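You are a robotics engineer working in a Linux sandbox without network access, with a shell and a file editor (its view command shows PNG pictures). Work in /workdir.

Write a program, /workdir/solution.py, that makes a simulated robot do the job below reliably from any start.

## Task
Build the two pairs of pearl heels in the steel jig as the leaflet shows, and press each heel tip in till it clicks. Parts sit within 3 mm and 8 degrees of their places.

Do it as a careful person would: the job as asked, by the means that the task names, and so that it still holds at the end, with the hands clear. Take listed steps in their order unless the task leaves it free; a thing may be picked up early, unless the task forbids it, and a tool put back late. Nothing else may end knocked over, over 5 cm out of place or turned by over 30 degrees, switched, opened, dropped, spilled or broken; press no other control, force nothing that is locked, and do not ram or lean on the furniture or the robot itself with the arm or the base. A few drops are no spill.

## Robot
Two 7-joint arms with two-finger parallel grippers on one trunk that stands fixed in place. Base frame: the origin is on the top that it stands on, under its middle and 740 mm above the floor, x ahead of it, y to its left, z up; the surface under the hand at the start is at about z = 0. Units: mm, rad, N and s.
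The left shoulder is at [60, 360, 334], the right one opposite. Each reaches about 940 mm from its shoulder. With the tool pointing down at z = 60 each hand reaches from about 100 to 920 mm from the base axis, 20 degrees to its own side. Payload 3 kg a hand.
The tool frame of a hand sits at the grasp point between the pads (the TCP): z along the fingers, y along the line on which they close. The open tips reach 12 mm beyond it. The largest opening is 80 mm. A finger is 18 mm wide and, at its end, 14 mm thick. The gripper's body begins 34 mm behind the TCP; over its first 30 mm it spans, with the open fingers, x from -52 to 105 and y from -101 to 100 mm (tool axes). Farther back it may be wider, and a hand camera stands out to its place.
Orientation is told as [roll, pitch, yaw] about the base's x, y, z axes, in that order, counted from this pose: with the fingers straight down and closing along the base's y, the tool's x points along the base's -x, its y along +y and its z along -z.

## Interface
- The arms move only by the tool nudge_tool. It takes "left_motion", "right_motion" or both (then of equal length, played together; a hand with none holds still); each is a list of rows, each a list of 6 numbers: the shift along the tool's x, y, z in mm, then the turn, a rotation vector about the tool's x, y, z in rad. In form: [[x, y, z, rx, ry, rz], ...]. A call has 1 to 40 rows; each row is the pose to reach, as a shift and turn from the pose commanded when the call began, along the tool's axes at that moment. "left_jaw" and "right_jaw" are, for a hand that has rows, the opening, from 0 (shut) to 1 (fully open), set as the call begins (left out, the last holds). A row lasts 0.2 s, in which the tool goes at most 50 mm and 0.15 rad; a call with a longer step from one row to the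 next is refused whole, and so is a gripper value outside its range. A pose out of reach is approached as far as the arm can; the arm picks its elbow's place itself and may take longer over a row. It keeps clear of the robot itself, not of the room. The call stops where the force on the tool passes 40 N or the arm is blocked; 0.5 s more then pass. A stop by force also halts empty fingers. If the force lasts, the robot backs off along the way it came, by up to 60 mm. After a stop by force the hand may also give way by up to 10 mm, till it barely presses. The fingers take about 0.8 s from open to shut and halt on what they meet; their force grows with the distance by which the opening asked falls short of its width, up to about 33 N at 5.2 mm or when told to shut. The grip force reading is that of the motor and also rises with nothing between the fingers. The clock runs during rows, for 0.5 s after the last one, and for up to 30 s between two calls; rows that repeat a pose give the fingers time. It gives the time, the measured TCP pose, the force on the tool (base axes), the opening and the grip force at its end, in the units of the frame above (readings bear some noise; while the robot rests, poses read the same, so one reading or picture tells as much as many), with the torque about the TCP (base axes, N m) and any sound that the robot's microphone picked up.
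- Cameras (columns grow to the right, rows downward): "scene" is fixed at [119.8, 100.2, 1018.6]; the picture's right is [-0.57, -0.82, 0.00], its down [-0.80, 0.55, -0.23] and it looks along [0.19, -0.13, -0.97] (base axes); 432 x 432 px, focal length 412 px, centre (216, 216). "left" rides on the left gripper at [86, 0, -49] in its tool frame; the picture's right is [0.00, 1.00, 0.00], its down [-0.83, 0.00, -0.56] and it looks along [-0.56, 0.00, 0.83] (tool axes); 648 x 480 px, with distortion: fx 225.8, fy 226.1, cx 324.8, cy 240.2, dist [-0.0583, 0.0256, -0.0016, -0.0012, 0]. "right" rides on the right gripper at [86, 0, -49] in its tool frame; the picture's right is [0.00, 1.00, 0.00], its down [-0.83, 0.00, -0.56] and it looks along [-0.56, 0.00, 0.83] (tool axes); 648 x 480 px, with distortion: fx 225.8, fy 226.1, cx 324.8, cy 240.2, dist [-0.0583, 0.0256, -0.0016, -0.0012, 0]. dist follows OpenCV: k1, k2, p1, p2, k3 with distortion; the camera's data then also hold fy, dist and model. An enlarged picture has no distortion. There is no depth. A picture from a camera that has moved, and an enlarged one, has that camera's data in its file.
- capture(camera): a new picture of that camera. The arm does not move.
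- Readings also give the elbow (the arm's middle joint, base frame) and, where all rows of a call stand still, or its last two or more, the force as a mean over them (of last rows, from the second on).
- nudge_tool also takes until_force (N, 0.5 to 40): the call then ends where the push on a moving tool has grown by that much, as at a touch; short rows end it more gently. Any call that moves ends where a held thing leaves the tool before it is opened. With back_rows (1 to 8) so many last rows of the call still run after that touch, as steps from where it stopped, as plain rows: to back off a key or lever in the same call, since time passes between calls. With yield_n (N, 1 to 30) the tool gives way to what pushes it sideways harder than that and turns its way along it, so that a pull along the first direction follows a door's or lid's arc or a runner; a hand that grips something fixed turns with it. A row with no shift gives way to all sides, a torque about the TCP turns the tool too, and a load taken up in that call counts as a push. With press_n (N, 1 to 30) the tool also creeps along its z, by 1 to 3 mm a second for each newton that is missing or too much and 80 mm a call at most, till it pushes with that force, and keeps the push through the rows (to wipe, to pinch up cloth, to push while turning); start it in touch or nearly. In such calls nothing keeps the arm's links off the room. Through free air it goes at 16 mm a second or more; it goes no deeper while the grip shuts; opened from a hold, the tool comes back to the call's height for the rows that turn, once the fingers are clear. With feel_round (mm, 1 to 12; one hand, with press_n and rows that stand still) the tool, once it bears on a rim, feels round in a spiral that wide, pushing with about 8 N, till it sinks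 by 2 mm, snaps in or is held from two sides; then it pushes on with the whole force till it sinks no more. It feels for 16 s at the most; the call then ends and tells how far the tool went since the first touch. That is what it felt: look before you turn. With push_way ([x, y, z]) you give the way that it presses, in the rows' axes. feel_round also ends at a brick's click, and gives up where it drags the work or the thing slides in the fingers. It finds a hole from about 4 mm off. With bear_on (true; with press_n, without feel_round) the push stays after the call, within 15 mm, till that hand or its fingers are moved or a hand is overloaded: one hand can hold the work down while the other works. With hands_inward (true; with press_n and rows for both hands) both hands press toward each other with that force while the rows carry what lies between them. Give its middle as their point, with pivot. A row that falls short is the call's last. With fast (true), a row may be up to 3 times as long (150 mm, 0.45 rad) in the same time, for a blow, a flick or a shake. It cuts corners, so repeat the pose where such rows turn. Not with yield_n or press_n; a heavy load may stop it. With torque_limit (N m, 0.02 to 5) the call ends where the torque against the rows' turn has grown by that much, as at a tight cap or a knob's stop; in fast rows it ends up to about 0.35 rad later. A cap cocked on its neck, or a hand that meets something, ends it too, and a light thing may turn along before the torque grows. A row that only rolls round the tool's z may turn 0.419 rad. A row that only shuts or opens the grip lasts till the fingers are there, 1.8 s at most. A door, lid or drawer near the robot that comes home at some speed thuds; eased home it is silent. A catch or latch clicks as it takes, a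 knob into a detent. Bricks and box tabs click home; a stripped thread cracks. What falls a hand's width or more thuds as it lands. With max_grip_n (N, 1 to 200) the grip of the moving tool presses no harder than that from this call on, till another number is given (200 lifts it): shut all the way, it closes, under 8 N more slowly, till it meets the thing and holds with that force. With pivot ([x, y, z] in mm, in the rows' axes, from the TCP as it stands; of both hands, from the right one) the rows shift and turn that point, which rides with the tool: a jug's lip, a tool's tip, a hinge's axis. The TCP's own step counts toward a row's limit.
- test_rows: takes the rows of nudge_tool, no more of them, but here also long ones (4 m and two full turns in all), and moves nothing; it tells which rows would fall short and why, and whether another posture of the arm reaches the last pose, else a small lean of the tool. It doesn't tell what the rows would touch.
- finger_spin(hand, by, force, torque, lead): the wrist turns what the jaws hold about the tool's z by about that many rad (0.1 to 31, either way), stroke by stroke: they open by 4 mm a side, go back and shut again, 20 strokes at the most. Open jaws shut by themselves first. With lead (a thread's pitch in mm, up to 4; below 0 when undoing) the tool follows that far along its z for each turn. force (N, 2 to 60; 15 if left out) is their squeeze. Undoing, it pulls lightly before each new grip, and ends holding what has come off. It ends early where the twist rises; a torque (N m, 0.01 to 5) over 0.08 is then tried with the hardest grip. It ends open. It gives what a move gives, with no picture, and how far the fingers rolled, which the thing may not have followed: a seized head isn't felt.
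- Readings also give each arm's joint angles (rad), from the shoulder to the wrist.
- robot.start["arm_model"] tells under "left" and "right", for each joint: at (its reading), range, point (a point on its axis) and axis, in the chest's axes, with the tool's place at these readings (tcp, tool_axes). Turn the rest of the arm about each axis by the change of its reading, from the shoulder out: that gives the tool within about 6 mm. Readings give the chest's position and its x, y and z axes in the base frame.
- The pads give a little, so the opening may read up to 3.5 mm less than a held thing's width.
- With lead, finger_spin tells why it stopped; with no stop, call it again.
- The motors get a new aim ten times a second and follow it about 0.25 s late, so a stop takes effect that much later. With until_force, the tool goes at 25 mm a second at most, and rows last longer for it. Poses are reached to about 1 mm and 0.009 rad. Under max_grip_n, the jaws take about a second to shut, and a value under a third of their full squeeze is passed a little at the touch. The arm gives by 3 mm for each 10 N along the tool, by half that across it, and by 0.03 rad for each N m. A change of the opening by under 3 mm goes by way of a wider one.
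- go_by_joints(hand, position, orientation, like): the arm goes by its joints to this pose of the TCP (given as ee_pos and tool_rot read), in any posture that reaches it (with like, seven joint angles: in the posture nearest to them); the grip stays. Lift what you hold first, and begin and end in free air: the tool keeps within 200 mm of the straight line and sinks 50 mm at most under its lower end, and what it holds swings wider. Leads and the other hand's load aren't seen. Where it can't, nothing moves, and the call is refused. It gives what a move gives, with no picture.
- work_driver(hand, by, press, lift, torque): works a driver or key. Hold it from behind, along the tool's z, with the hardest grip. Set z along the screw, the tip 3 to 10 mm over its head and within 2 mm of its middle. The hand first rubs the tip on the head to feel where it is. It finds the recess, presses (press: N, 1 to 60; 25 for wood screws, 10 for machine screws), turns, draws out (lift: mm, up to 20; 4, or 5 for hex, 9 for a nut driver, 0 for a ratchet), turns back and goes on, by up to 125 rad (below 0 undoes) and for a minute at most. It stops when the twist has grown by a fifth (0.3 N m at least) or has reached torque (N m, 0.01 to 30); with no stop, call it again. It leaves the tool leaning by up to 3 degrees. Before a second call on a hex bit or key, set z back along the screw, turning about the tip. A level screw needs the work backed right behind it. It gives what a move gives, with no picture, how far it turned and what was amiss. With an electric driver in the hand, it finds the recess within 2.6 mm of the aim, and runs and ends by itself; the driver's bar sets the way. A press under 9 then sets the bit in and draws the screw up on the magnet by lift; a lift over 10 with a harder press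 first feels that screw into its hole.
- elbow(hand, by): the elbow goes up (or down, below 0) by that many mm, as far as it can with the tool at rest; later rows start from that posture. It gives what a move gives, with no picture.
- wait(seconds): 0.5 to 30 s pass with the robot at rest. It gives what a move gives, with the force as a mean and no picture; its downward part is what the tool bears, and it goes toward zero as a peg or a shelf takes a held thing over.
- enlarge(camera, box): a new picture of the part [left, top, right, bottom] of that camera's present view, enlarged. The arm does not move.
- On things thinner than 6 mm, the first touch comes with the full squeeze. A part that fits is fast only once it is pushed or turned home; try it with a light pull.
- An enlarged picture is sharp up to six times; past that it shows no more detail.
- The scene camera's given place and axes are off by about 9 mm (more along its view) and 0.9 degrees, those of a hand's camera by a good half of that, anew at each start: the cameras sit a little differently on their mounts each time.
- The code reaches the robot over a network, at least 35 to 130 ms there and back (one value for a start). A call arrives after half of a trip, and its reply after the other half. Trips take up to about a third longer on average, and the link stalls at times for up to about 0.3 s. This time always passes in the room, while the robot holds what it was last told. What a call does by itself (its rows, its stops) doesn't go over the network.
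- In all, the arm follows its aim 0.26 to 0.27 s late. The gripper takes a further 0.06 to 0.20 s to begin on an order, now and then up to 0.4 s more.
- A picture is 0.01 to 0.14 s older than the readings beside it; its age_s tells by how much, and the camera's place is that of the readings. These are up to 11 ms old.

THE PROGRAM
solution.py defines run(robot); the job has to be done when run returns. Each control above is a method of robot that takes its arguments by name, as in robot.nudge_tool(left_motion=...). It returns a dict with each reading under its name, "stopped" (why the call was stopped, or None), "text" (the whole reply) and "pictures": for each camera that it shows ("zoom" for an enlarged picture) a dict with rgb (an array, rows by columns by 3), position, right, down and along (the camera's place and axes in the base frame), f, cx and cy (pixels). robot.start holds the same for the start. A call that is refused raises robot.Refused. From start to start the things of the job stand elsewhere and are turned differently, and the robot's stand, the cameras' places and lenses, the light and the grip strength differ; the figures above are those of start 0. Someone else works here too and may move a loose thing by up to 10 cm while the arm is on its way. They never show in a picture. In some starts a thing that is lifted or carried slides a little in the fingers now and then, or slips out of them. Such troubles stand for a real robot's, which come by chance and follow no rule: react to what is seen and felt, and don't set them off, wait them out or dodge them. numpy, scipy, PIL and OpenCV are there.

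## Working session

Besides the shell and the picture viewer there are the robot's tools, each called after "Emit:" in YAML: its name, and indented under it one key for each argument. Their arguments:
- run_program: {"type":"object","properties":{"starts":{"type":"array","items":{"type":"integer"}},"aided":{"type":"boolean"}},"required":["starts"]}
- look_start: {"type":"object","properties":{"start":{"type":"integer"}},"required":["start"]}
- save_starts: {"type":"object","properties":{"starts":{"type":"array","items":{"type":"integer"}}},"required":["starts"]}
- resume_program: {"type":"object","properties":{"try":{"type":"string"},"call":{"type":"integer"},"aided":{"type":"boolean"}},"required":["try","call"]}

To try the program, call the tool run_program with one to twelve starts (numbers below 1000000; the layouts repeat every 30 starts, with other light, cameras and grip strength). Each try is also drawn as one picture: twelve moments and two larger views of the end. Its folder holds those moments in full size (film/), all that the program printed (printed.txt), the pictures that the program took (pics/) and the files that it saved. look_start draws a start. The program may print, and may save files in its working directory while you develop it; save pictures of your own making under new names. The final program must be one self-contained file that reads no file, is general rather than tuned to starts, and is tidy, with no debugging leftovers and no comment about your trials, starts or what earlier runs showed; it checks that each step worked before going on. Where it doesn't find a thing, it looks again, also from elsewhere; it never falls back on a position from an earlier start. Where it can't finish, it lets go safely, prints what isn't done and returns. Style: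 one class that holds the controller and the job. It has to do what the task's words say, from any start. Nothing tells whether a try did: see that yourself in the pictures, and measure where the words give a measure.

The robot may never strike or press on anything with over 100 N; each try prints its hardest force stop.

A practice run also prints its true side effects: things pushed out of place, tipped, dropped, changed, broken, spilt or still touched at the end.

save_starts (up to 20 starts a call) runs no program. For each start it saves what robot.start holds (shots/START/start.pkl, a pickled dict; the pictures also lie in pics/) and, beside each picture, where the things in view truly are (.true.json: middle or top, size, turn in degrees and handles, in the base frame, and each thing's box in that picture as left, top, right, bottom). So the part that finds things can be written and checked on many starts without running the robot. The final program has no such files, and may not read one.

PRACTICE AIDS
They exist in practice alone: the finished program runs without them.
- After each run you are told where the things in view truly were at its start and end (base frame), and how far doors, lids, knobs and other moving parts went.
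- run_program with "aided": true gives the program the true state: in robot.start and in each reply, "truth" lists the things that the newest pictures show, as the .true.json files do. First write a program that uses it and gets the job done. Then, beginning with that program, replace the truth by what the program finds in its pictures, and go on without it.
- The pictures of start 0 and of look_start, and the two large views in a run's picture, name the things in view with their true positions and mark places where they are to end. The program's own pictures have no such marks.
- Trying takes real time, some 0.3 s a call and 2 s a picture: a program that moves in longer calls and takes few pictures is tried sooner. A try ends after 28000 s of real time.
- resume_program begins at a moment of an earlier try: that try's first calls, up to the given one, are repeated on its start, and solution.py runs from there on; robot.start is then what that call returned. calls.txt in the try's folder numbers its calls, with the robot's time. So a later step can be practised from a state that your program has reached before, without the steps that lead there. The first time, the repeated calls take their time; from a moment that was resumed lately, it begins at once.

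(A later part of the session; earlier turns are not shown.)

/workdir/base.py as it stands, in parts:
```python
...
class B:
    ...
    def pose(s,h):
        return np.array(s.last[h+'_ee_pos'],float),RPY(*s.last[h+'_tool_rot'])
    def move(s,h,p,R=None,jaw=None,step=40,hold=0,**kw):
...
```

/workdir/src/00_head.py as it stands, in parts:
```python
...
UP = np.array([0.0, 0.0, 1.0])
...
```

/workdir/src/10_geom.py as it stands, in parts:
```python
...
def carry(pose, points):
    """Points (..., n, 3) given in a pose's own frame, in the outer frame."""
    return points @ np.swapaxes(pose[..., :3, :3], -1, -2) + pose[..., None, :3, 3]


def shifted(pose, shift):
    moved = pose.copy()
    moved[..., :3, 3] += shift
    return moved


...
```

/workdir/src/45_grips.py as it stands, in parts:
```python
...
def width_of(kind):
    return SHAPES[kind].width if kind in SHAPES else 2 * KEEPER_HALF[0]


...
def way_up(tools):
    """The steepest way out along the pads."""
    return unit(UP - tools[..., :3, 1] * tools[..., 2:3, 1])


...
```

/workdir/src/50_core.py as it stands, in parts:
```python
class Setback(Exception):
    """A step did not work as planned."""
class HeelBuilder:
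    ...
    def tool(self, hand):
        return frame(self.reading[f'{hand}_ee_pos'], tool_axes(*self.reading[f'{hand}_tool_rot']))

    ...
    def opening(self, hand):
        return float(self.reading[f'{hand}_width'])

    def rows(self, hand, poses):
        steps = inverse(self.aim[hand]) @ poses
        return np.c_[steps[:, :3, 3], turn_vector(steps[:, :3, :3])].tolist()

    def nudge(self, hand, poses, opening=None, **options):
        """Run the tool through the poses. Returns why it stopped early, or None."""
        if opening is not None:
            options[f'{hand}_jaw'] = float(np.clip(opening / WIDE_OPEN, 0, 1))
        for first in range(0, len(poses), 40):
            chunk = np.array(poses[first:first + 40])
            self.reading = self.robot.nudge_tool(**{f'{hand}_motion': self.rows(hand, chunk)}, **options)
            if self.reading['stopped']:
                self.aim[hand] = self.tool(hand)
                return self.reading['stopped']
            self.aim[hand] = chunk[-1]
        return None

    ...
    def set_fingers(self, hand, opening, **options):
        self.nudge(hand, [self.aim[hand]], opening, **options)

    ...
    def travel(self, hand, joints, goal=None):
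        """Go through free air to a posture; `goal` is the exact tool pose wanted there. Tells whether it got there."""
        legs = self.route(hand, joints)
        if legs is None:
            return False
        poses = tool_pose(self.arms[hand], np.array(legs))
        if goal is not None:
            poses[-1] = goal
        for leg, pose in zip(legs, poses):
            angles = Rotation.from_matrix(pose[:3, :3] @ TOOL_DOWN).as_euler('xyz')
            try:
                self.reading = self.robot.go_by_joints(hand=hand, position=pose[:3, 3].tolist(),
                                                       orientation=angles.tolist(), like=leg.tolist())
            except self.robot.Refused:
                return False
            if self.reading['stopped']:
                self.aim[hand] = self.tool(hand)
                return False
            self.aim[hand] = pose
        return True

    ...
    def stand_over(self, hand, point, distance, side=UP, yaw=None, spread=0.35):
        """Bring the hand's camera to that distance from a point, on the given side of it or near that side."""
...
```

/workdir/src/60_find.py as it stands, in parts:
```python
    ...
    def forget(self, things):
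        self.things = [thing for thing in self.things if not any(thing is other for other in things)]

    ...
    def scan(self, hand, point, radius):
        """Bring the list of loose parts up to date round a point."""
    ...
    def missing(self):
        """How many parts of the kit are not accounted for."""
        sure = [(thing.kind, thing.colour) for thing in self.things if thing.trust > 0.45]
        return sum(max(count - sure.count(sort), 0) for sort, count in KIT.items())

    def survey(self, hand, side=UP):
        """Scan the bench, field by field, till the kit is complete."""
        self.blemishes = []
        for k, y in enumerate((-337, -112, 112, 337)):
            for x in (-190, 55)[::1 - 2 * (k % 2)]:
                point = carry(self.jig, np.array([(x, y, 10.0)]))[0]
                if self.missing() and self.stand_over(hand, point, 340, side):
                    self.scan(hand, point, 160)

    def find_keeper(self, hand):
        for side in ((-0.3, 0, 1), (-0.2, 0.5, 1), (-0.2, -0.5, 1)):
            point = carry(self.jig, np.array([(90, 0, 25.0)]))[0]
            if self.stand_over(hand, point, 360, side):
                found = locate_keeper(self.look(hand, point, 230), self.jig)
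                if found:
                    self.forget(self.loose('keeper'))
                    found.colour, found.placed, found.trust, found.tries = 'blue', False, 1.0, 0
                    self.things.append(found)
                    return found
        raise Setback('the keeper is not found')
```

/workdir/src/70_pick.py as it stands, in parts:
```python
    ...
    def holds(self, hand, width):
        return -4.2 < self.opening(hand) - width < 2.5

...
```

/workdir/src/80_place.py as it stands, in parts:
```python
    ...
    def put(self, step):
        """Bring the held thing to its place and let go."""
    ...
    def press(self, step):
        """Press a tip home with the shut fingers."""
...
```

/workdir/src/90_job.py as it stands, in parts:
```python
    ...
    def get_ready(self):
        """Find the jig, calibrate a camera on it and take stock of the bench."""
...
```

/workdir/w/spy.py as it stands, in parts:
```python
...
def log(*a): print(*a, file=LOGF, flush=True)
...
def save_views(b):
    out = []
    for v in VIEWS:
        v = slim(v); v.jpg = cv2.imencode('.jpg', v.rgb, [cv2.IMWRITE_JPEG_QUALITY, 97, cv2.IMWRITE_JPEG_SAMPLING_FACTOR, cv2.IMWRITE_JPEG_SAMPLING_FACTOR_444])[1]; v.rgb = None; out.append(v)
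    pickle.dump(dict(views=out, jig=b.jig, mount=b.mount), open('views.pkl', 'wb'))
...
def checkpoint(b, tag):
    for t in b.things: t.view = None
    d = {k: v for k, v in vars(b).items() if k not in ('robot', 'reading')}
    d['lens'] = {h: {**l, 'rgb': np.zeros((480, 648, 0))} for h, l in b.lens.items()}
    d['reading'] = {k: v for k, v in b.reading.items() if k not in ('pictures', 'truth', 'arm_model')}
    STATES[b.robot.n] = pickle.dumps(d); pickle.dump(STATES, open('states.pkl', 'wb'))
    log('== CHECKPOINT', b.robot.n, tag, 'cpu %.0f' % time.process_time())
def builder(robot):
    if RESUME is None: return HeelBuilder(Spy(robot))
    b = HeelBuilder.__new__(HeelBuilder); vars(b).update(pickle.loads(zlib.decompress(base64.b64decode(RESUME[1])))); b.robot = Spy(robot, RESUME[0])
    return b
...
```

```bash
cd /workdir && cat src/70_pick.py src/80_place.py src/90_job.py; cat w/spy.py w/e2.py w/res.py w/show.py mk.sh
```

```text
    # ------------------------------------------------------------ picking up

    def target(self, step):
        """Where a step's part is to end: in the jig, or on the tube of the block that stands there."""
        pose = self.jig @ frame((0, step.y, step.height))
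        if step.kind not in ('block', 'keeper'):
            pose[:2, 3] = self.steps[POCKET_YS.index(step.y)].thing.pose[:2, 3]
        return pose

    def crowding(self, tools, ways, opening, without):
        """A cost for tool poses where the hand has little room on its way in; infinite where it has none."""
        balls = np.vstack([HAND_BALLS + (0, 0, 0, 2.5), finger_balls(opening)])
        centres = carry(tools, balls[:, :3])
        ground = room_gaps([mat_solid(self.jig)], centres, balls[:, 3], 0, 2)
        solids = self.kit_solids(without) + surroundings(self.jig) + robot_feet(self.arms.values())
        path = centres + np.array([0, 12, 30, 60])[:, None, None, None] * np.reshape(ways, (-1, 1, 3))
        gaps = room_gaps(solids, path.reshape((-1,) + centres.shape[1:]), balls[:, 3], -40, 9).reshape(4, -1).min(0)
        return np.where((ground > 0.6) & (gaps > 1.2), 1.5 * (1 - gaps / 9) ** 2, np.inf)

    def best_placing(self, hand, step, thing, grip, near=None):
        """The best tool pose at which to put a held thing in its place, with its posture and cost."""
        tools = placings(step.kind, self.target(step), grip)
        released = shifted(tools, UP * (PIN_LENGTH / 2 if step.kind == 'tip' else 0))
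        costs = self.crowding(released, UP, width_of(step.kind) + 8, thing)
        joints, lift = np.zeros((len(tools), 7)), UP * (HOVER - step.height - lowest_point(step.kind))
        clear = np.isfinite(costs)
        if clear.any():
            joints[clear], effort = self.postures(hand, tools[clear], PARKED, lift)
            costs[clear] += effort + (0 if near is None else 0.2 * np.linalg.norm((joints[clear] - near) * JOINT_WEIGHTS, axis=1))
        k = costs.argmin()
        return Record(tool=tools[k], hover=shifted(tools[k], lift), joints=joints[k], cost=costs[k])

    def clear_grasps(self, thing):
        """For each direction of the hand, the best grasp of a part that has room; cheapest first."""
        if thing.kind == 'keeper':
            plans = keeper_grasps(thing, self.jig)
            for plan in plans:
                plan.cost += self.crowding(plan.tool[None], way_up(plan.tool), plan.opening, thing)[0]
            return sorted([plan for plan in plans if np.isfinite(plan.cost)], key=lambda plan: plan.cost)
        waiting, best = grasps(thing), {}
        while waiting:
            batch, waiting = waiting[:150], waiting[150:]
            tools = np.array([plan.tool for plan in batch])
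            roomy, tight = (self.crowding(tools, way_up(tools), width_of(thing.kind) + play, thing) for play in (14, 6))
            for plan, wide, narrow in zip(batch, roomy, tight + 0.7):
                plan.cost, plan.opening = plan.cost + min(wide, narrow), width_of(thing.kind) + (14 if wide <= narrow else 6)
                if np.isfinite(plan.cost):
                    best[plan.lean, plan.spin] = min(best.get((plan.lean, plan.spin), plan), plan, key=lambda one: one.cost)
            waiting = [plan for plan in waiting if plan.cost + 0.2 < getattr(best.get((plan.lean, plan.spin)), 'cost', np.inf)]
        return sorted(best.values(), key=lambda plan: plan.cost)

    def best_grasp(self, hand, step, thing, plans):
        """Out of these grasps, the best for a hand that is to put the part in its place; None where none will do."""
        best, placing_costs = Record(cost=np.inf), {}
        for first in range(0, len(plans), 48):
            batch = plans[first:first + 48]
            if batch[0].cost + 0.6 > best.cost:
                break
            tools = np.array([plan.tool for plan in batch])
            joints, effort = self.postures(hand, tools, PARKED, way_up(tools) * HOVER)
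            costs = [plan.cost for plan in batch] + effort + 0.2 * np.linalg.norm((joints - self.joints(hand)) * JOINT_WEIGHTS, axis=1)
            for k in np.argsort(costs)[:12]:
                plan = batch[k]
                key = plan.lean, plan.spin if thing.kind in ('block', 'keeper') else 0
                if costs[k] < best.cost - 0.1 and key not in placing_costs:
                    placing_costs[key] = self.best_placing(hand, step, thing, inverse(plan.tool) @ thing.pose).cost
                if costs[k] + placing_costs.get(key, np.inf) < best.cost:
                    best = Record(hand=hand, thing=thing, tool=plan.tool, hover=shifted(plan.tool, way_up(plan.tool) * HOVER),
                                  opening=plan.opening, joints=joints[k], cost=costs[k] + placing_costs[key])
        return best if np.isfinite(best.cost) else None

    def hover(self, hand, plan):
        """Bring the tool over a planned pose."""
        if abs(plan.joints - self.joints(hand)).max() < 0.35:
            arrived = self.glide(hand, plan.hover) is None
        else:
            arrived = self.travel(hand, plan.joints, plan.hover)
        if not arrived:
            raise Setback(f'the {hand} hand did not get there')

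    def choose_grasp(self, step):
        """The best grasp among the parts that would do for a step, preferring the hand that is at work."""
        plans = []
        choices = [(thing, self.clear_grasps(thing)) for thing in self.loose(step.kind, step.colour)]
        for hand in sorted(self.mat, key=lambda one: one != self.hand):
            for thing, clear in choices:
                extra = 1.0 * (hand != self.hand) + 20 * max(0.5 - thing.trust, 0) + 1.5 * thing.tries
                reach = max(np.linalg.norm(pose[:3, 3] - self.arms[hand].base) for pose in (thing.pose, self.target(step)))
                if clear and reach < 860 and all(plan.cost > clear[0].cost + extra + 0.6 for plan in plans):
                    plan = self.best_grasp(hand, step, thing, clear)
                    if plan:
                        plan.cost += extra
                        plans.append(plan)
        return min(plans, key=lambda plan: plan.cost, default=None)

    def take(self, step):
        """Pick up a part for a step."""
        plan = self.choose_grasp(step)
        if plan is None:
            raise Setback(f'no {step.colour} {step.kind} can be taken')
        hand, thing = plan.hand, plan.thing
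        self.use(hand)
        self.hover(hand, plan)
        middle = middle_of(thing.kind, thing.pose)
        self.scan(hand, middle, 130)
        thing = self.examine(hand, middle, 12, (step.kind,))
        if thing is None or thing.colour != step.colour:
            self.forget([plan.thing])
            raise Setback(f'the {step.colour} {step.kind} is no longer there')
        thing.tries += 1
        plan = self.best_grasp(hand, step, thing, self.clear_grasps(thing))
        if plan is None:
            raise Setback(f'the {step.colour} {step.kind} cannot be taken')
        way = way_up(plan.tool)
        self.hover(hand, plan)
        if not self.reaches(hand, [plan.tool]) or self.glide(hand, shifted(plan.tool, way * 45), 20, plan.opening):
            raise Setback('the way down is not free')
        before = middle_of(thing.kind, thing.pose)
        view = self.look(hand, before, VIEW_RADIUS[thing.kind])
        found = refit([thing.view, view], thing, self.jig)
        view.fits = thing.view.fits = [(thing.kind, found.pose)]
        log('take', step.kind, step.colour, 'trust %.2f share %.2f' % (thing.trust, found.share), before, middle_of(thing.kind, found.pose) - before, found.pose[:3, 2], 'cost %.2f' % plan.cost)
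        if found.share < 0.35:
            raise Setback(f'the {step.colour} {step.kind} has moved')
        thing.pose = found.pose
        self.close_on(hand, shifted(plan.tool, middle_of(thing.kind, thing.pose) - before), way, width_of(thing.kind))
        self.lift(hand, thing, way)

    def close_on(self, hand, tool, way, width):
        """Go down to a grasp pose and shut the fingers on something of that width."""
        self.glide(hand, self.approach(hand, tool, way, (22, 14, 7)), 2, until_force=5)
        log('at', (self.tool(hand) - tool)[:3, 3])
        if np.linalg.norm(self.tool(hand)[:3, 3] - tool[:3, 3]) > 3:
            raise Setback('the fingers met something')
        opening = self.opening(hand)
        self.set_fingers(hand, 0)
        if not self.holds(hand, width):
            self.set_fingers(hand, opening)
            raise Setback('the fingers missed')

    def lift(self, hand, thing, way):
        self.held, thing.grip = thing, inverse(self.tool(hand)) @ thing.pose
        thing.grip[1, 3] -= middle_of(thing.kind, thing.grip)[1]
        start = self.aim[hand]
        self.nudge(hand, [shifted(start, way * rise) for rise in np.r_[2, 5, 10, np.linspace(18, HOVER, 7)]])

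    def holds(self, hand, width):
        return -4.2 < self.opening(hand) - width < 2.5

    def study_keeper(self, hand, keeper):
        """Measure the lying keeper's pose from where the hand is."""
        view = self.look(hand, keeper.pose[:3, 3], 130)
        pose, share = refine(view, MODELS['keeper'], keeper.pose, held_near(keeper.pose, (5, 5, 1), 0.003))
        view.fits = [('keeper', pose)]
        log('keeper', (inverse(self.jig) @ pose)[:3, 3], turn_vector(pose[:3, :3] @ self.jig[:3, :3].T) * 1000, share)
        if share < 0.4:
            raise Setback('the keeper has moved')
        keeper.pose = pose

    def draw_keeper(self, hand, keeper):
        """Slide the keeper away from the leaflet, to the edge of its spacers; it is pinched between its middle holes."""
        tools = keeper.pose @ frame(UP * 9) @ spins(2) @ frame(rotation=TOOL_DOWN)
        k = self.travel_to_best(hand, shifted(tools, UP * HOVER), self.crowding(tools, UP, 44, keeper))
        if k is None:
            raise Setback('the keeper cannot be reached')
        grip = inverse(tools[k]) @ keeper.pose
        self.set_fingers(hand, 44)
        self.study_keeper(hand, keeper)
        self.close_on(hand, keeper.pose @ inverse(grip), UP, 29)
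        goal = self.jig @ frame((KEEPER_EDGE, 0, (inverse(self.jig) @ keeper.pose)[2, 3]))
        for _ in range(2):
            self.glide(hand, shifted(self.aim[hand], (goal - self.tool(hand) @ grip)[:3, 3] * (1, 1, 0)), 3, until_force=15)
        keeper.pose = shifted(keeper.pose, (self.tool(hand) @ grip - keeper.pose)[:3, 3] * (1, 1, 0))
        self.set_fingers(hand, 44)
        self.glide(hand, shifted(self.aim[hand], UP * HOVER), 12)
        self.study_keeper(hand, keeper)

    def take_keeper(self, step):
        hand = self.hand
        keeper = self.find_keeper(hand)
        self.scan(hand, keeper.pose[:3, 3], 200)
        if not self.clear_grasps(keeper):
            self.draw_keeper(hand, keeper)
        plan = self.choose_grasp(step)
        if plan is None:
            raise Setback('the keeper cannot be taken')
        log('keeper plan', plan.cost, plan.opening, (inverse(self.jig) @ plan.tool)[:3, 3], plan.tool[:3, 2])
        hand, grip = plan.hand, inverse(plan.tool) @ keeper.pose
        self.use(hand)
        self.hover(hand, plan)
        self.set_fingers(hand, plan.opening)
        self.study_keeper(hand, keeper)
        self.close_on(hand, keeper.pose @ inverse(grip), way_up(plan.tool), width_of('keeper'))
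        self.lift(hand, keeper, way_up(plan.tool))

    # ------------------------------------------------------------ putting in place

    def study_load(self, hand):
        """Measure how the held thing sits in the fingers."""
        thing, tool = self.held, self.tool(hand)
        expected = tool @ thing.grip
        point = carry(tool, np.array([(45, 0, 8)]))[0] if thing.kind == 'keeper' else middle_of(thing.kind, expected)
        view = self.look(hand, point, 60 if thing.kind == 'keeper' else VIEW_RADIUS[thing.kind])
        lean = (0.02 if thing.kind in ('block', 'tip') else 0.1, 0.1)
        slides = [shifted(expected, UP * slide) for slide in (0, -3, -6)]
        pose, share = refine(view, MODELS[thing.kind], slides, held_near(expected, (3, 1, 3), lean, side=tool[:3, 1]))
        grip = inverse(tool) @ pose
        log('load', thing.kind, 'share %.2f' % share, grip[:3, 3], 'd', (grip - thing.grip)[:3, 3], 'turn', turn_vector(grip[:3, :3] @ thing.grip[:3, :3].T) * 1000)
        view.fits = [(thing.kind, pose)]
        if share < 0.3:
            raise Setback(f'the {thing.kind} is not seen in the fingers')
        thing.grip = grip

    def study_seat(self, hand, step):
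        """Where the step's part has to go, as the hand's camera sees the jig, or the keeper and the tube."""
        target = self.target(step)
        if step.kind == 'keeper':
            return target
        kind, base = ('jig', self.jig) if step.kind == 'block' else ('keeper', self.steps[4].thing.pose)
        view = self.look(hand, self.jig[:3, 3] + self.jig[:3, 1] * step.y + UP * (POCKET_RIM if kind == 'jig' else 60), 75)
        pose, share = refine(view, MODELS[kind], base, held_near(base, 1, 0.001, 0.002), (2,) + FINE)
        error = (pose - base)[:3, 3] * (share > 0.35)
        view.fits = [(kind, pose)]
        log('base', kind, 'share %.2f' % share, error)
        if step.kind == 'block':
            return shifted(target, error)
        block = shifted(self.steps[POCKET_YS.index(step.y)].thing.pose, error)
        model = model_above('block', TUBE_TOP - 0.5 - min(step.entry, 15) * (step.kind != 'tip'))
        pose, share = refine(view, model, block, held_near(block, (1, 1, 0.02), 0.0002, 0.001), FINE)
        log('seat', 'share %.2f' % share, (pose - block)[:3, 3])
        view.fits.append(('block', pose))
        return shifted(target, error + (pose - block)[:3, 3] * (share > 0.4))

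    def insert(self, hand, step, tool):
        """Lower the held thing into its seat, feeling round where it bears on the rim. Tells how far it stays short."""
        thing = self.held
        key = carry(thing.grip, UP[None] * lowest_point(thing.kind))[0]

        def shortfall():
            gap = (self.tool(hand) - tool)[:3] @ np.r_[key, 1]
            log('short', gap)
            return gap[2]

        aim = self.approach(hand, tool, UP, step.entry + np.array([11, 8, 5, 2.5]), key)
        shortfall()
        self.glide(hand, shifted(aim, UP * max(step.entry - 5, -1)), 1.2, until_force=4)
        if shortfall() > max(step.entry - 3, 1.3):
            way = -UP @ self.aim[hand][:3, :3]
            self.nudge(hand, [self.aim[hand]] * 2, press_n=6, feel_round=3, push_way=way.tolist())
            log(self.reading['text'][:300])
            self.aim[hand] = self.tool(hand)
            if shortfall() > max(step.entry - 3, 1.3):
                return shortfall()
        if step.entry > 5:
            self.glide(hand, shifted(self.aim[hand], -UP * (shortfall() + 1)), 2.5, until_force=7)
        return shortfall()

    def put(self, step):
        """Bring the held thing to its place and let go."""
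        hand, thing = self.hand, self.held
        for studied in (False, True):
            plan = self.best_placing(hand, step, thing, thing.grip, self.joints(hand))
            if not np.isfinite(plan.cost):
                raise Setback('no way to the place')
            self.hover(hand, plan)
            if not studied:
                self.study_load(hand)

        def tool_for(target):
            side = (plan.tool @ thing.grip)[:3, 1]
            if step.kind in ('block', 'keeper'):
                return min(placings(step.kind, target, thing.grip), key=lambda tool: -tool[:3, 1] @ plan.tool[:3, 1])
            return spun_toward(target, side) @ inverse(thing.grip)

        for _ in range(3):
            self.glide(hand, shifted(tool_for(self.target(step)), UP * (step.entry + 15)), 12)
            self.study_load(hand)
            if self.insert(hand, step, tool_for(self.study_seat(hand, step))) < max(step.entry - 4, 1.3):
                return self.let_go(hand, step)
        raise Setback(f'the {step.kind} does not go in')

    def let_go(self, hand, step):
        thing = self.held
        self.set_fingers(hand, width_of(step.kind) + 9)
        self.held, step.thing = None, thing
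        thing.pose, thing.placed = self.target(step), True
        self.glide(hand, shifted(self.aim[hand], UP * (100 if step.kind == 'keeper' else 45)), 12)
        view = self.look(hand, middle_of(thing.kind, thing.pose), VIEW_RADIUS[step.kind] + 5)
        model = model_above('block', 3) if step.kind == 'block' else MODELS[step.kind]
        starts = [shifted(thing.pose, UP * rise) for rise in np.arange(0, step.entry + 3, 3)]
        pose, share = refine(view, model, starts, held_near(thing.pose, (2, 2, 10), 0.05, 0.05))
        view.fits = [(thing.kind, pose)]
        log('placed', step.kind, 'share %.2f' % share, (pose - thing.pose)[:3, 3], turn_vector(pose[:3, :3] @ thing.pose[:3, :3].T) * 1000)
        self.glide(hand, shifted(self.aim[hand], UP * max(150 - self.aim[hand][2, 3], 1)), 25)

    def press(self, step):
        """Press a tip home with the shut fingers."""
        hand = self.hand
        tools = self.target(step) @ frame(UP * (SHAPES['tip'].top + 12)) @ spins(12) @ frame(rotation=TOOL_DOWN)
        k = self.travel_to_best(hand, shifted(tools, UP * 45), np.zeros(len(tools)))
        self.set_fingers(hand, 0)
        aim = self.approach(hand, tools[k], UP, (20, 15))
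        self.glide(hand, shifted(aim, -UP * 2), 1.5, until_force=3)
        log('touch', (self.tool(hand) - tools[k])[:3, 3])
        for force in (10, 20, 30):
            self.glide(hand, shifted(aim, -UP * 12), 1.0, until_force=force)
            log('press', force, (self.tool(hand) - tools[k])[:3, 3], self.reading['text'])
        self.glide(hand, shifted(aim, UP * 45), 10)

    # ------------------------------------------------------------ the job

    def get_ready(self):
        """Find the jig, calibrate a camera on it and take stock of the bench."""
        picture = self.reading['pictures']['scene']
        _, self.jig = spot_jig(make_view(picture, camera_pose(picture)))
        for hand in HANDS:
            self.glide(hand, shifted(self.aim[hand], UP * max(380 - self.aim[hand][2, 3], 0)), 40)
        for hand in HANDS[::-1 if self.jig[1, 3] > 0 else 1]:
            self.use(hand)
            try:
                self.calibrate(hand)
            except Setback as setback:
                print(setback)
            log(hand, self.jig[:3, 3], turn_vector(self.jig[:3, :3]) * 1000)
        self.find_keeper(self.hand)
        self.survey(self.hand)


import pickle, time, io, sys, base64, zlib, traceback
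np.set_printoptions(precision=2, suppress=True, linewidth=200)
LOGF = open('log.txt', 'w')
def log(*a): print(*a, file=LOGF, flush=True)
class Spy:
    def __init__(s, robot, n=0):
        s.r, s.start, s.Refused, s.n, s.truth, s.all = robot, robot.start, robot.Refused, n, None, {}
    def __getattr__(s, name):
        def call(**kw):
            s.n += 1
            try: r = getattr(s.r, name)(**kw)
            except s.r.Refused as e:
                log(s.n, name, 'REFUSED', e, {k: (np.round(v, 3).tolist() if k != 'hand' else v) for k, v in kw.items() if 'motion' not in k}); raise
            s.truth = r.get('truth')
            if name == 'test_rows' and 'short' in r['text']: log(s.n, r['text'])
            if name in ('go_by_joints', 'nudge_tool', 'wait'):
                h = kw.get('hand') or ('left' if 'left_motion' in kw else 'right')
                extra = {k: v for k, v in r.items() if k not in ('t', 'text', 'pictures', 'stopped', 'truth') and not k.startswith(('left', 'right', 'chest'))}
                log(' ', s.n, name[:2], h[0], 't', round(r['t']), r[h + '_ee_pos'], r[h + '_tool_rot'], 'F', r[h + '_contact_force'], 'w', r[h + '_width'], r[h + '_finger_force'],
                    {k: (round(v, 2) if isinstance(v, float) else v) for k, v in kw.items() if 'motion' not in k and k not in ('hand', 'position', 'orientation', 'like')} or '', r['stopped'] or '', extra or '')
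            return r
        return call
def slim(v):
    return Record(**{**vars(v), 'blurs': {}})
VIEWS = []
_look = HeelBuilder.look
def look_and_keep(self, hand, point, radius):
    for old in VIEWS[-3:-2]: old.blurs = {}
    v = _look(self, hand, point, radius); v.n = self.robot.n; v.by = sys._getframe(1).f_code.co_name; v.point = np.array(point)
    v.truth = self.robot.truth; v.held = self.held and (self.held.kind, self.held.grip.copy()); VIEWS.append(v)
    return v
HeelBuilder.look = look_and_keep
def save_views(b):
    out = []
    for v in VIEWS:
        v = slim(v); v.jpg = cv2.imencode('.jpg', v.rgb, [cv2.IMWRITE_JPEG_QUALITY, 97, cv2.IMWRITE_JPEG_SAMPLING_FACTOR, cv2.IMWRITE_JPEG_SAMPLING_FACTOR_444])[1]; v.rgb = None; out.append(v)
    pickle.dump(dict(views=out, jig=b.jig, mount=b.mount), open('views.pkl', 'wb'))
STATES = {}
def checkpoint(b, tag):
    for t in b.things: t.view = None
    d = {k: v for k, v in vars(b).items() if k not in ('robot', 'reading')}
    d['lens'] = {h: {**l, 'rgb': np.zeros((480, 648, 0))} for h, l in b.lens.items()}
    d['reading'] = {k: v for k, v in b.reading.items() if k not in ('pictures', 'truth', 'arm_model')}
    STATES[b.robot.n] = pickle.dumps(d); pickle.dump(STATES, open('states.pkl', 'wb'))
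    log('== CHECKPOINT', b.robot.n, tag, 'cpu %.0f' % time.process_time())
def builder(robot):
    if RESUME is None: return HeelBuilder(Spy(robot))
    b = HeelBuilder.__new__(HeelBuilder); vars(b).update(pickle.loads(zlib.decompress(base64.b64decode(RESUME[1])))); b.robot = Spy(robot, RESUME[0])
    return b
RESUME = None
def run(robot):
    b = builder(robot)
    try:
        if b.jig is None:
            b.get_ready()
            for t in b.things: log(t.kind, t.colour, t.pose[:3, 3], t.pose[:3, 2], '%.2f' % t.trust)
            checkpoint(b, 'ready')
        for step in b.steps:
            if step.thing: continue
            if not b.held:
                (b.take_keeper if step.kind == 'keeper' else b.take)(step); checkpoint(b, 'taken')
            b.put(step); checkpoint(b, 'put')
            if step.kind == 'tip': b.press(step); checkpoint(b, 'pressed')
    except Exception:
        log(traceback.format_exc()); print(traceback.format_exc()[-200:])
    save_views(b)
import sys,pickle,base64,zlib
S=pickle.load(open(f'runs/{sys.argv[1]}/states.pkl','rb')); n=int(sys.argv[2])
open('solution.py','a').write(f"\nRESUME = ({n}, {base64.b64encode(zlib.compress(S[n]))!r})\n")
from dev import *
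import sys
d=load_views(sys.argv[1]); a,b=int(sys.argv[2]),int(sys.argv[3])
V=[v for v in d['views'] if a<=v.n<=b and (len(sys.argv)<6 or v.by in sys.argv[5].split(','))]
sc=float(sys.argv[4]) if len(sys.argv)>4 else .8
show(V,'v/a.png',int(2.5/sc),sc)
#!/bin/bash
# usage: mk.sh [extra dev files...]
cd /workdir; cat src/*.py "$@" > solution.py; python -c "import ast;ast.parse(open('solution.py').read())"; wc -l solution.py
```

```bash
cd /workdir && ls runs/012_start0 runs/012_start0/film; tail -20 runs/012_start0/calls.txt; cat runs/012_start0/printed.txt | tail; cat dev.py | head -60
```

```text
runs/012_start0:
calls.txt
film
film.png
log.txt
pics
printed.txt
solution.py
states.pkl
views.pkl

runs/012_start0/film:
00_149s.png
01_149s.png
02_159s.png
03_159s.png
04_173s.png
05_173s.png
06_182s.png
07_182s.png
08_193s.png
09_193s.png
10_193s.png
11_193s.png
96 162.5 s nudge_tool
97 163.6 s nudge_tool
98 165.0 s nudge_tool
99 165.1 s enlarge
100 166.4 s nudge_tool
101 172.9 s go_by_joints
102 173.0 s enlarge
103 173.8 s enlarge
104 178.8 s nudge_tool
105 178.9 s test_rows
106 180.3 s nudge_tool
107 180.4 s enlarge
108 182.2 s nudge_tool
109 183.4 s nudge_tool
110 184.9 s nudge_tool
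111 186.3 s nudge_tool
112 187.6 s nudge_tool
113 190.5 s nudge_tool
114 192.7 s go_by_joints
115 192.8 s enlarge
nd)
    ~~~~~~~~~~~~~~~^^^^^^
  File "solution.py", line 1626, in study_load
    raise Setback(f'the {thing.kind} is not seen in the fingers')
<run_path>.Setback: the block is not seen in the fingers

import glob,pickle
exec(''.join(open(f).read() for f in sorted(glob.glob('/workdir/src/*.py'))))
M0=turn([-0.4688,-0.4677,1.5205])
def oldview(z,p,R,off=(-4.32,.49,6.34),rv=(-.0025,.0015,.0042)):
    tool=frame(p,R)
    return Record(rgb=z['rgb'],f=z['f'],centre=np.array([z['cx'],z['cy']])-.5,pose=tool@frame(np.array([86,0,-49.])+off,M0@turn(rv)),tool=None,screens=[],blurs={})
def draw(view,model,pose,im=None,S=1,reach=.3):
    if im is None: im=cv2.resize(view.rgb[:,:,::-1],None,fx=S,fy=S,interpolation=cv2.INTER_CUBIC)
    m=measure(view,model,pose[None],reach)
    for (u,v),o,c in zip((project(view,m.points)+.5)*S-.5,m.offset,m.clarity):
        cv2.circle(im,(int(round(u*16)),int(round(v*16))),22,(0,255,0) if c>.4 and abs(o)<.5*reach else (0,0,255),-1,cv2.LINE_AA,4)
    return im
def grid(ims,n,out,flip=True,scale=1):
    H=max(i.shape[0] for i in ims);W=max(i.shape[1] for i in ims)
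    ims=[cv2.copyMakeBorder(np.ascontiguousarray(i[::-1,::-1] if flip else i),0,H-i.shape[0],0,W-i.shape[1],0) for i in ims]
    while len(ims)%n: ims.append(np.zeros_like(ims[0]))
    im=np.vstack([np.hstack(ims[i:i+n]) for i in range(0,len(ims),n)])
    cv2.imwrite(out,im if scale==1 else cv2.resize(im,None,fx=scale,fy=scale,interpolation=cv2.INTER_AREA))
def load_survey(run):
    d=pickle.load(open(run+'/log.pkl','rb')); S=[v for k,h,v,t in d['log'] if k=='survey']; T={}
    for k,h,v,t in d['log']:
        if t:
            for cam in (t.values() if isinstance(t,dict) else [t]):
                for x in (cam['things'] if isinstance(cam,dict) else cam): T[(x['name'],tuple(x['centre']))]=x
    return d['jig'],S,list(T.values())
def solid_lines(view,solids,im):
    for s in solids:
        m=outline_mask(view,[s],0).astype(np.uint8)
        cv2.drawContours(im,cv2.findContours(m,cv2.RETR_LIST,cv2.CHAIN_APPROX_NONE)[0],-1,(0,255,255),1)
    return im
ARMS=[Record(base=np.array([60.,y,0])) for y in (360,-360)]
KIND={'heel block':'block','crystal ring':'ring','pearl':'pearl','heel tip':'tip','keeper plate':'keeper','heel leaflet':'leaflet'}
def kind_of(name): return [v for k,v in KIND.items() if k in name][:1] and [v for k,v in KIND.items() if k in name][0] or name
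def load_views(run):
    d=pickle.load(open(f'runs/{run}/views.pkl','rb'))
    for v in d['views']: v.rgb=cv2.imdecode(v.jpg,1)
    return d
def show(views,out,n=3,scale=1,reach=.35):
    ims=[]
    for v in views:
        im=v.rgb[:,:,::-1].copy()
        for k,p in getattr(v,'fits',[]): im=draw(v,MODELS[k],p,im,reach=reach)
        im=np.ascontiguousarray(im[::-1,::-1]); cv2.putText(im,'%d %s'%(v.n,v.by),(8,30),0,.9,(255,255,0),2); ims.append(im); v.blurs={}
    grid(ims,n,out,flip=False,scale=scale)
```

View /workdir/runs/012_start0/film.png

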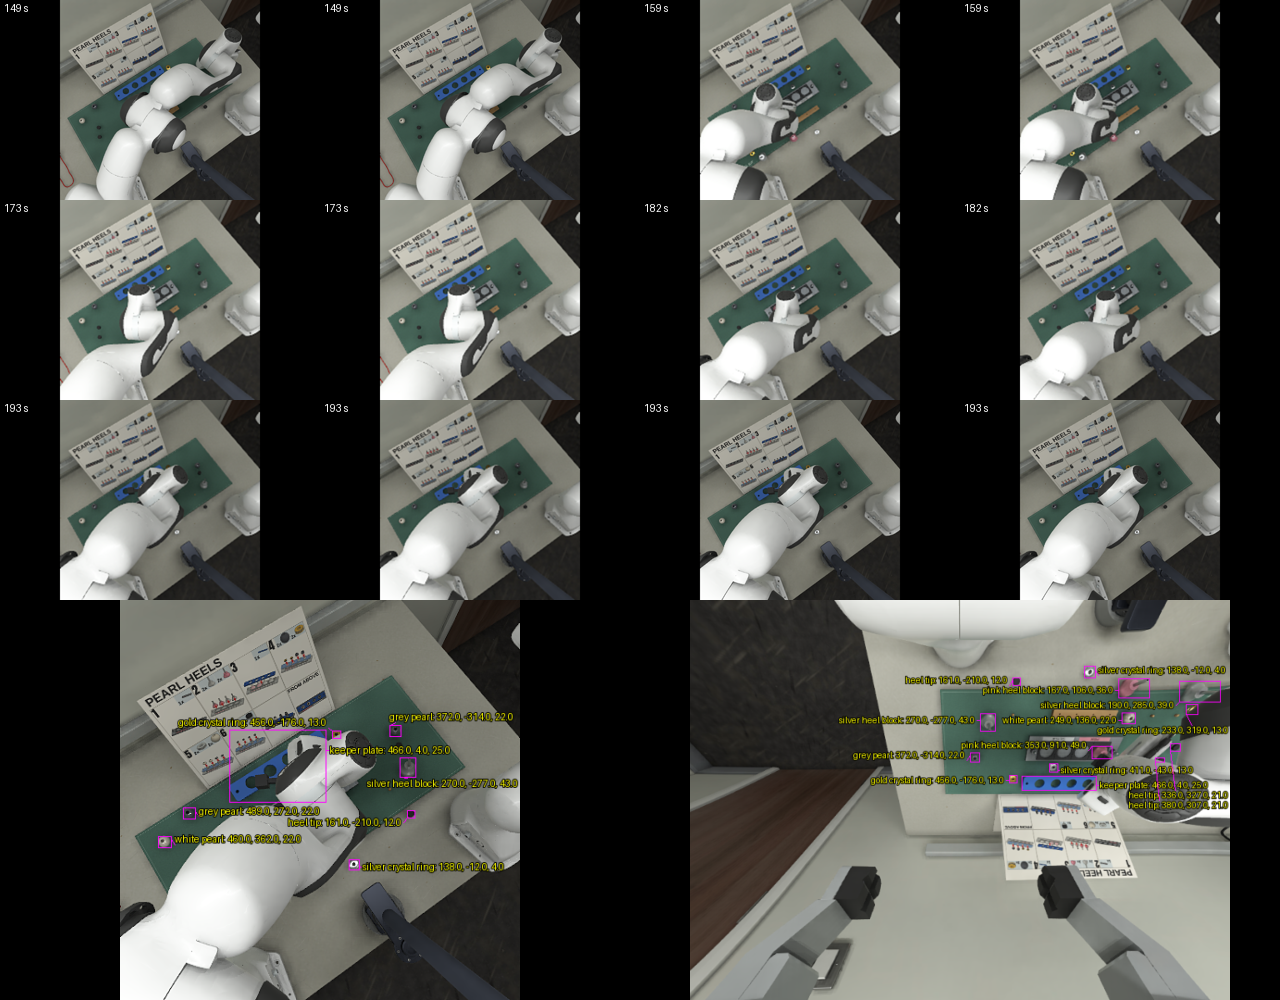

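```bash
cd /workdir && python - <<'E'
import re
p='src/50_core.py'; s=open(p).read()
s=s.replace('''    def nudge(self, hand, poses, opening=None, **options):''','''    def holds(self, hand, width):
        return -4.2 < self.opening(hand) - width < 2.5

    def note(self, hand, reading, aim):
        """Take in the reply to a move. Returns why it stopped early, or None."""
        self.reading = reading
        self.aim[hand] = self.tool(hand) if reading['stopped'] else aim
        if self.held and not self.holds(self.hand, width_of(self.held.kind)):
            raise Setback(f'the {self.held.kind} has slipped')
        return reading['stopped']

    def nudge(self, hand, poses, opening=None, **options):''')
s=s.replace('''            self.reading = self.robot.nudge_tool(**{f'{hand}_motion': self.rows(hand, chunk)}, **options)
            if self.reading['stopped']:
                self.aim[hand] = self.tool(hand)
                return self.reading['stopped']
            self.aim[hand] = chunk[-1]
''','''            if self.note(hand, self.robot.nudge_tool(**{f'{hand}_motion': self.rows(hand, chunk)}, **options), chunk[-1]):
                return self.reading['stopped']
''')
s=s.replace('''                self.reading = self.robot.go_by_joints(hand=hand, position=pose[:3, 3].tolist(),
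                                                       orientation=angles.tolist(), like=leg.tolist())
            except self.robot.Refused:
                return False
            if self.reading['stopped']:
                self.aim[hand] = self.tool(hand)
                return False
            self.aim[hand] = pose
''','''                reading = self.robot.go_by_joints(hand=hand, position=pose[:3, 3].tolist(),
                                                  orientation=angles.tolist(), like=leg.tolist())
            except self.robot.Refused:
                return False
            if self.note(hand, reading, pose):
                return False
''')
open(p,'w').write(s)
p='src/70_pick.py'; s=open(p).read()
s=s.replace('''    def holds(self, hand, width):
        return -4.2 < self.opening(hand) - width < 2.5

''','')
open(p,'w').write(s)
p='src/80_place.py'; s=open(p).read()
s=s.replace('''        self.set_fingers(hand, width_of(step.kind) + 9)
        self.held, step.thing = None, thing
''','''        self.held, step.thing = None, thing
        self.set_fingers(hand, width_of(step.kind) + 9)
''')
open(p,'w').write(s)
p='src/60_find.py'; s=open(p).read()
a=s.index('    def survey'); b=s.index('    def find_keeper')
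s=s[:a]+'''    def survey(self, hand, side=UP, near=None):
        """Scan the bench, field by field, till the kit is complete; first round the point `near`."""
        self.blemishes = []
        fields = carry(self.jig, np.array([(x, y, 10.0) for k, y in enumerate((-337, -112, 112, 337)) for x in (-190, 55)[::1 - 2 * (k % 2)]]))
        if near is not None:
            near = np.r_[near[:2], 10.0]
            fields = np.vstack([near, fields[np.argsort(np.linalg.norm(fields - near, axis=1))]])
        for point in fields:
            if self.missing() and self.stand_over(hand, point, 340, side):
                self.scan(hand, point, 160)

'''+s[b:]
open(p,'w').write(s)
open('src/90_job.py','a').write('''
    def rise(self, hand):
        """Draw the hand straight up, out of whatever it is in."""
        height = 150 - self.aim[hand][2, 3]
        if height > 1:
            way = way_up(self.aim[hand])
            self.nudge(hand, [shifted(self.aim[hand], way * rise) for rise in np.minimum(np.r_[3, 8, np.arange(15, height + 15, 15)], height)])

    def recover(self):
        """After a setback: get the hand clear, and look for what is no longer accounted for."""
        hand = self.hand
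        if self.held and self.opening(hand) < 2:
            self.forget([self.held])
            self.held = None
        place = self.tool(hand)[:3, 3]
        self.rise(hand)
        if not self.held:
            self.survey(hand, near=place)
''')
E
cat > w/e2.py <<'E'
def run(robot):
    b = builder(robot)
    try:
        if b.jig is None:
            b.get_ready()
            for t in b.things: log(t.kind, t.colour, t.pose[:3, 3], t.pose[:3, 2], '%.2f' % t.trust)
            checkpoint(b, 'ready')
        for step in b.steps:
            if step.thing: continue
            for attempt in range(3):
                try:
                    if not b.held:
                        (b.take_keeper if step.kind == 'keeper' else b.take)(step); checkpoint(b, 'taken')
                    b.put(step); checkpoint(b, 'put')
                    if step.kind == 'tip': b.press(step); checkpoint(b, 'pressed')
                    break
                except Setback as e:
                    log('SETBACK', e, b.reading['text'][:400])
                    if 'slipped' not in str(e) and 'no longer' not in str(e): raise
                    b.recover()
    except Exception:
        log(traceback.format_exc()); print(traceback.format_exc()[-200:])
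    save_views(b)
E
./mk.sh w/spy.py w/e2.py && ./py w/res.py 010_start0 100
```

```text
1839 solution.py
```

Emit:
resume_program:
  try: "010_start0"
  call: 100

```text
start 0: the program ran to its end; ended at 360 s after 104 calls; force stops 0; side effects: none; picture: runs/013_start0/film.png
truly, at the start (base frame, mm): keeper plate middle [466.0, 4.0, 25.0], turned -90.0 degrees; pink heel block middle [182.0, 105.0, 39.0], turned -4.0 degrees; gold crystal ring middle [456.0, -176.0, 13.0], turned -65.0 degrees; white pearl middle [460.0, 362.0, 22.0], turned -112.0 degrees; pink heel block middle [316.0, -363.0, 39.0], turned -67.0 degrees; gold crystal ring middle [233.0, 319.0, 13.0], turned -46.0 degrees; white pearl middle [249.0, 136.0, 22.0], turned -73.0 degrees; silver heel block middle [270.0, -279.0, 43.0], turned -47.0 degrees; silver crystal ring middle [138.0, -12.0, 4.0], turned 174.0 degrees; grey pearl middle [372.0, -314.0, 22.0], turned 0.0 degrees; silver heel block middle [190.0, 285.0, 39.0], turned -3.0 degrees; silver crystal ring middle [411.0, -43.0, 13.0], turned -114.0 degrees; grey pearl middle [489.0, 272.0, 22.0], turned -122.0 degrees; heel tip middle [336.0, 327.0, 21.0], turned -26.0 degrees; heel tip middle [380.0, 307.0, 21.0], turned 134.0 degrees; heel tip middle [161.0, -210.0, 12.0], turned 9.0 degrees
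truly, at the end (base frame, mm): keeper plate middle [466.0, 4.0, 25.0], turned -90.0 degrees; pink heel block middle [353.0, 33.0, 49.0], turned -87.0 degrees; gold crystal ring middle [456.0, -176.0, 13.0], turned -65.0 degrees; white pearl middle [460.0, 362.0, 22.0], turned -112.0 degrees; pink heel block middle [353.0, 91.0, 49.0], turned -90.0 degrees; gold crystal ring middle [233.0, 319.0, 13.0], turned -46.0 degrees; white pearl middle [249.0, 136.0, 22.0], turned -73.0 degrees; silver heel block middle [353.0, -25.0, 49.0], turned -87.0 degrees; silver crystal ring middle [138.0, -12.0, 4.0], turned 174.0 degrees; grey pearl middle [372.0, -314.0, 22.0], turned 0.0 degrees; silver heel block middle [353.0, -83.0, 49.0], turned -88.0 degrees; silver crystal ring middle [411.0, -43.0, 13.0], turned -114.0 degrees; grey pearl middle [489.0, 272.0, 22.0], turned -122.0 degrees; heel tip middle [336.0, 327.0, 21.0], turned -26.0 degrees; heel tip middle [380.0, 307.0, 21.0], turned 134.0 degrees; heel tip middle [161.0, -210.0, 12.0], turned 9.0 degrees
grip), UP, 29)
    ~~~~~~~~~~~~~^^^^^^^^^^^^^^^^^^^^^^^^^^^^^^^^^^^^^^^^^^^
  File "solution.py", line 1562, in close_on
    raise Setback('the fingers missed')
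<run_path>.Setback: the fingers missed
```

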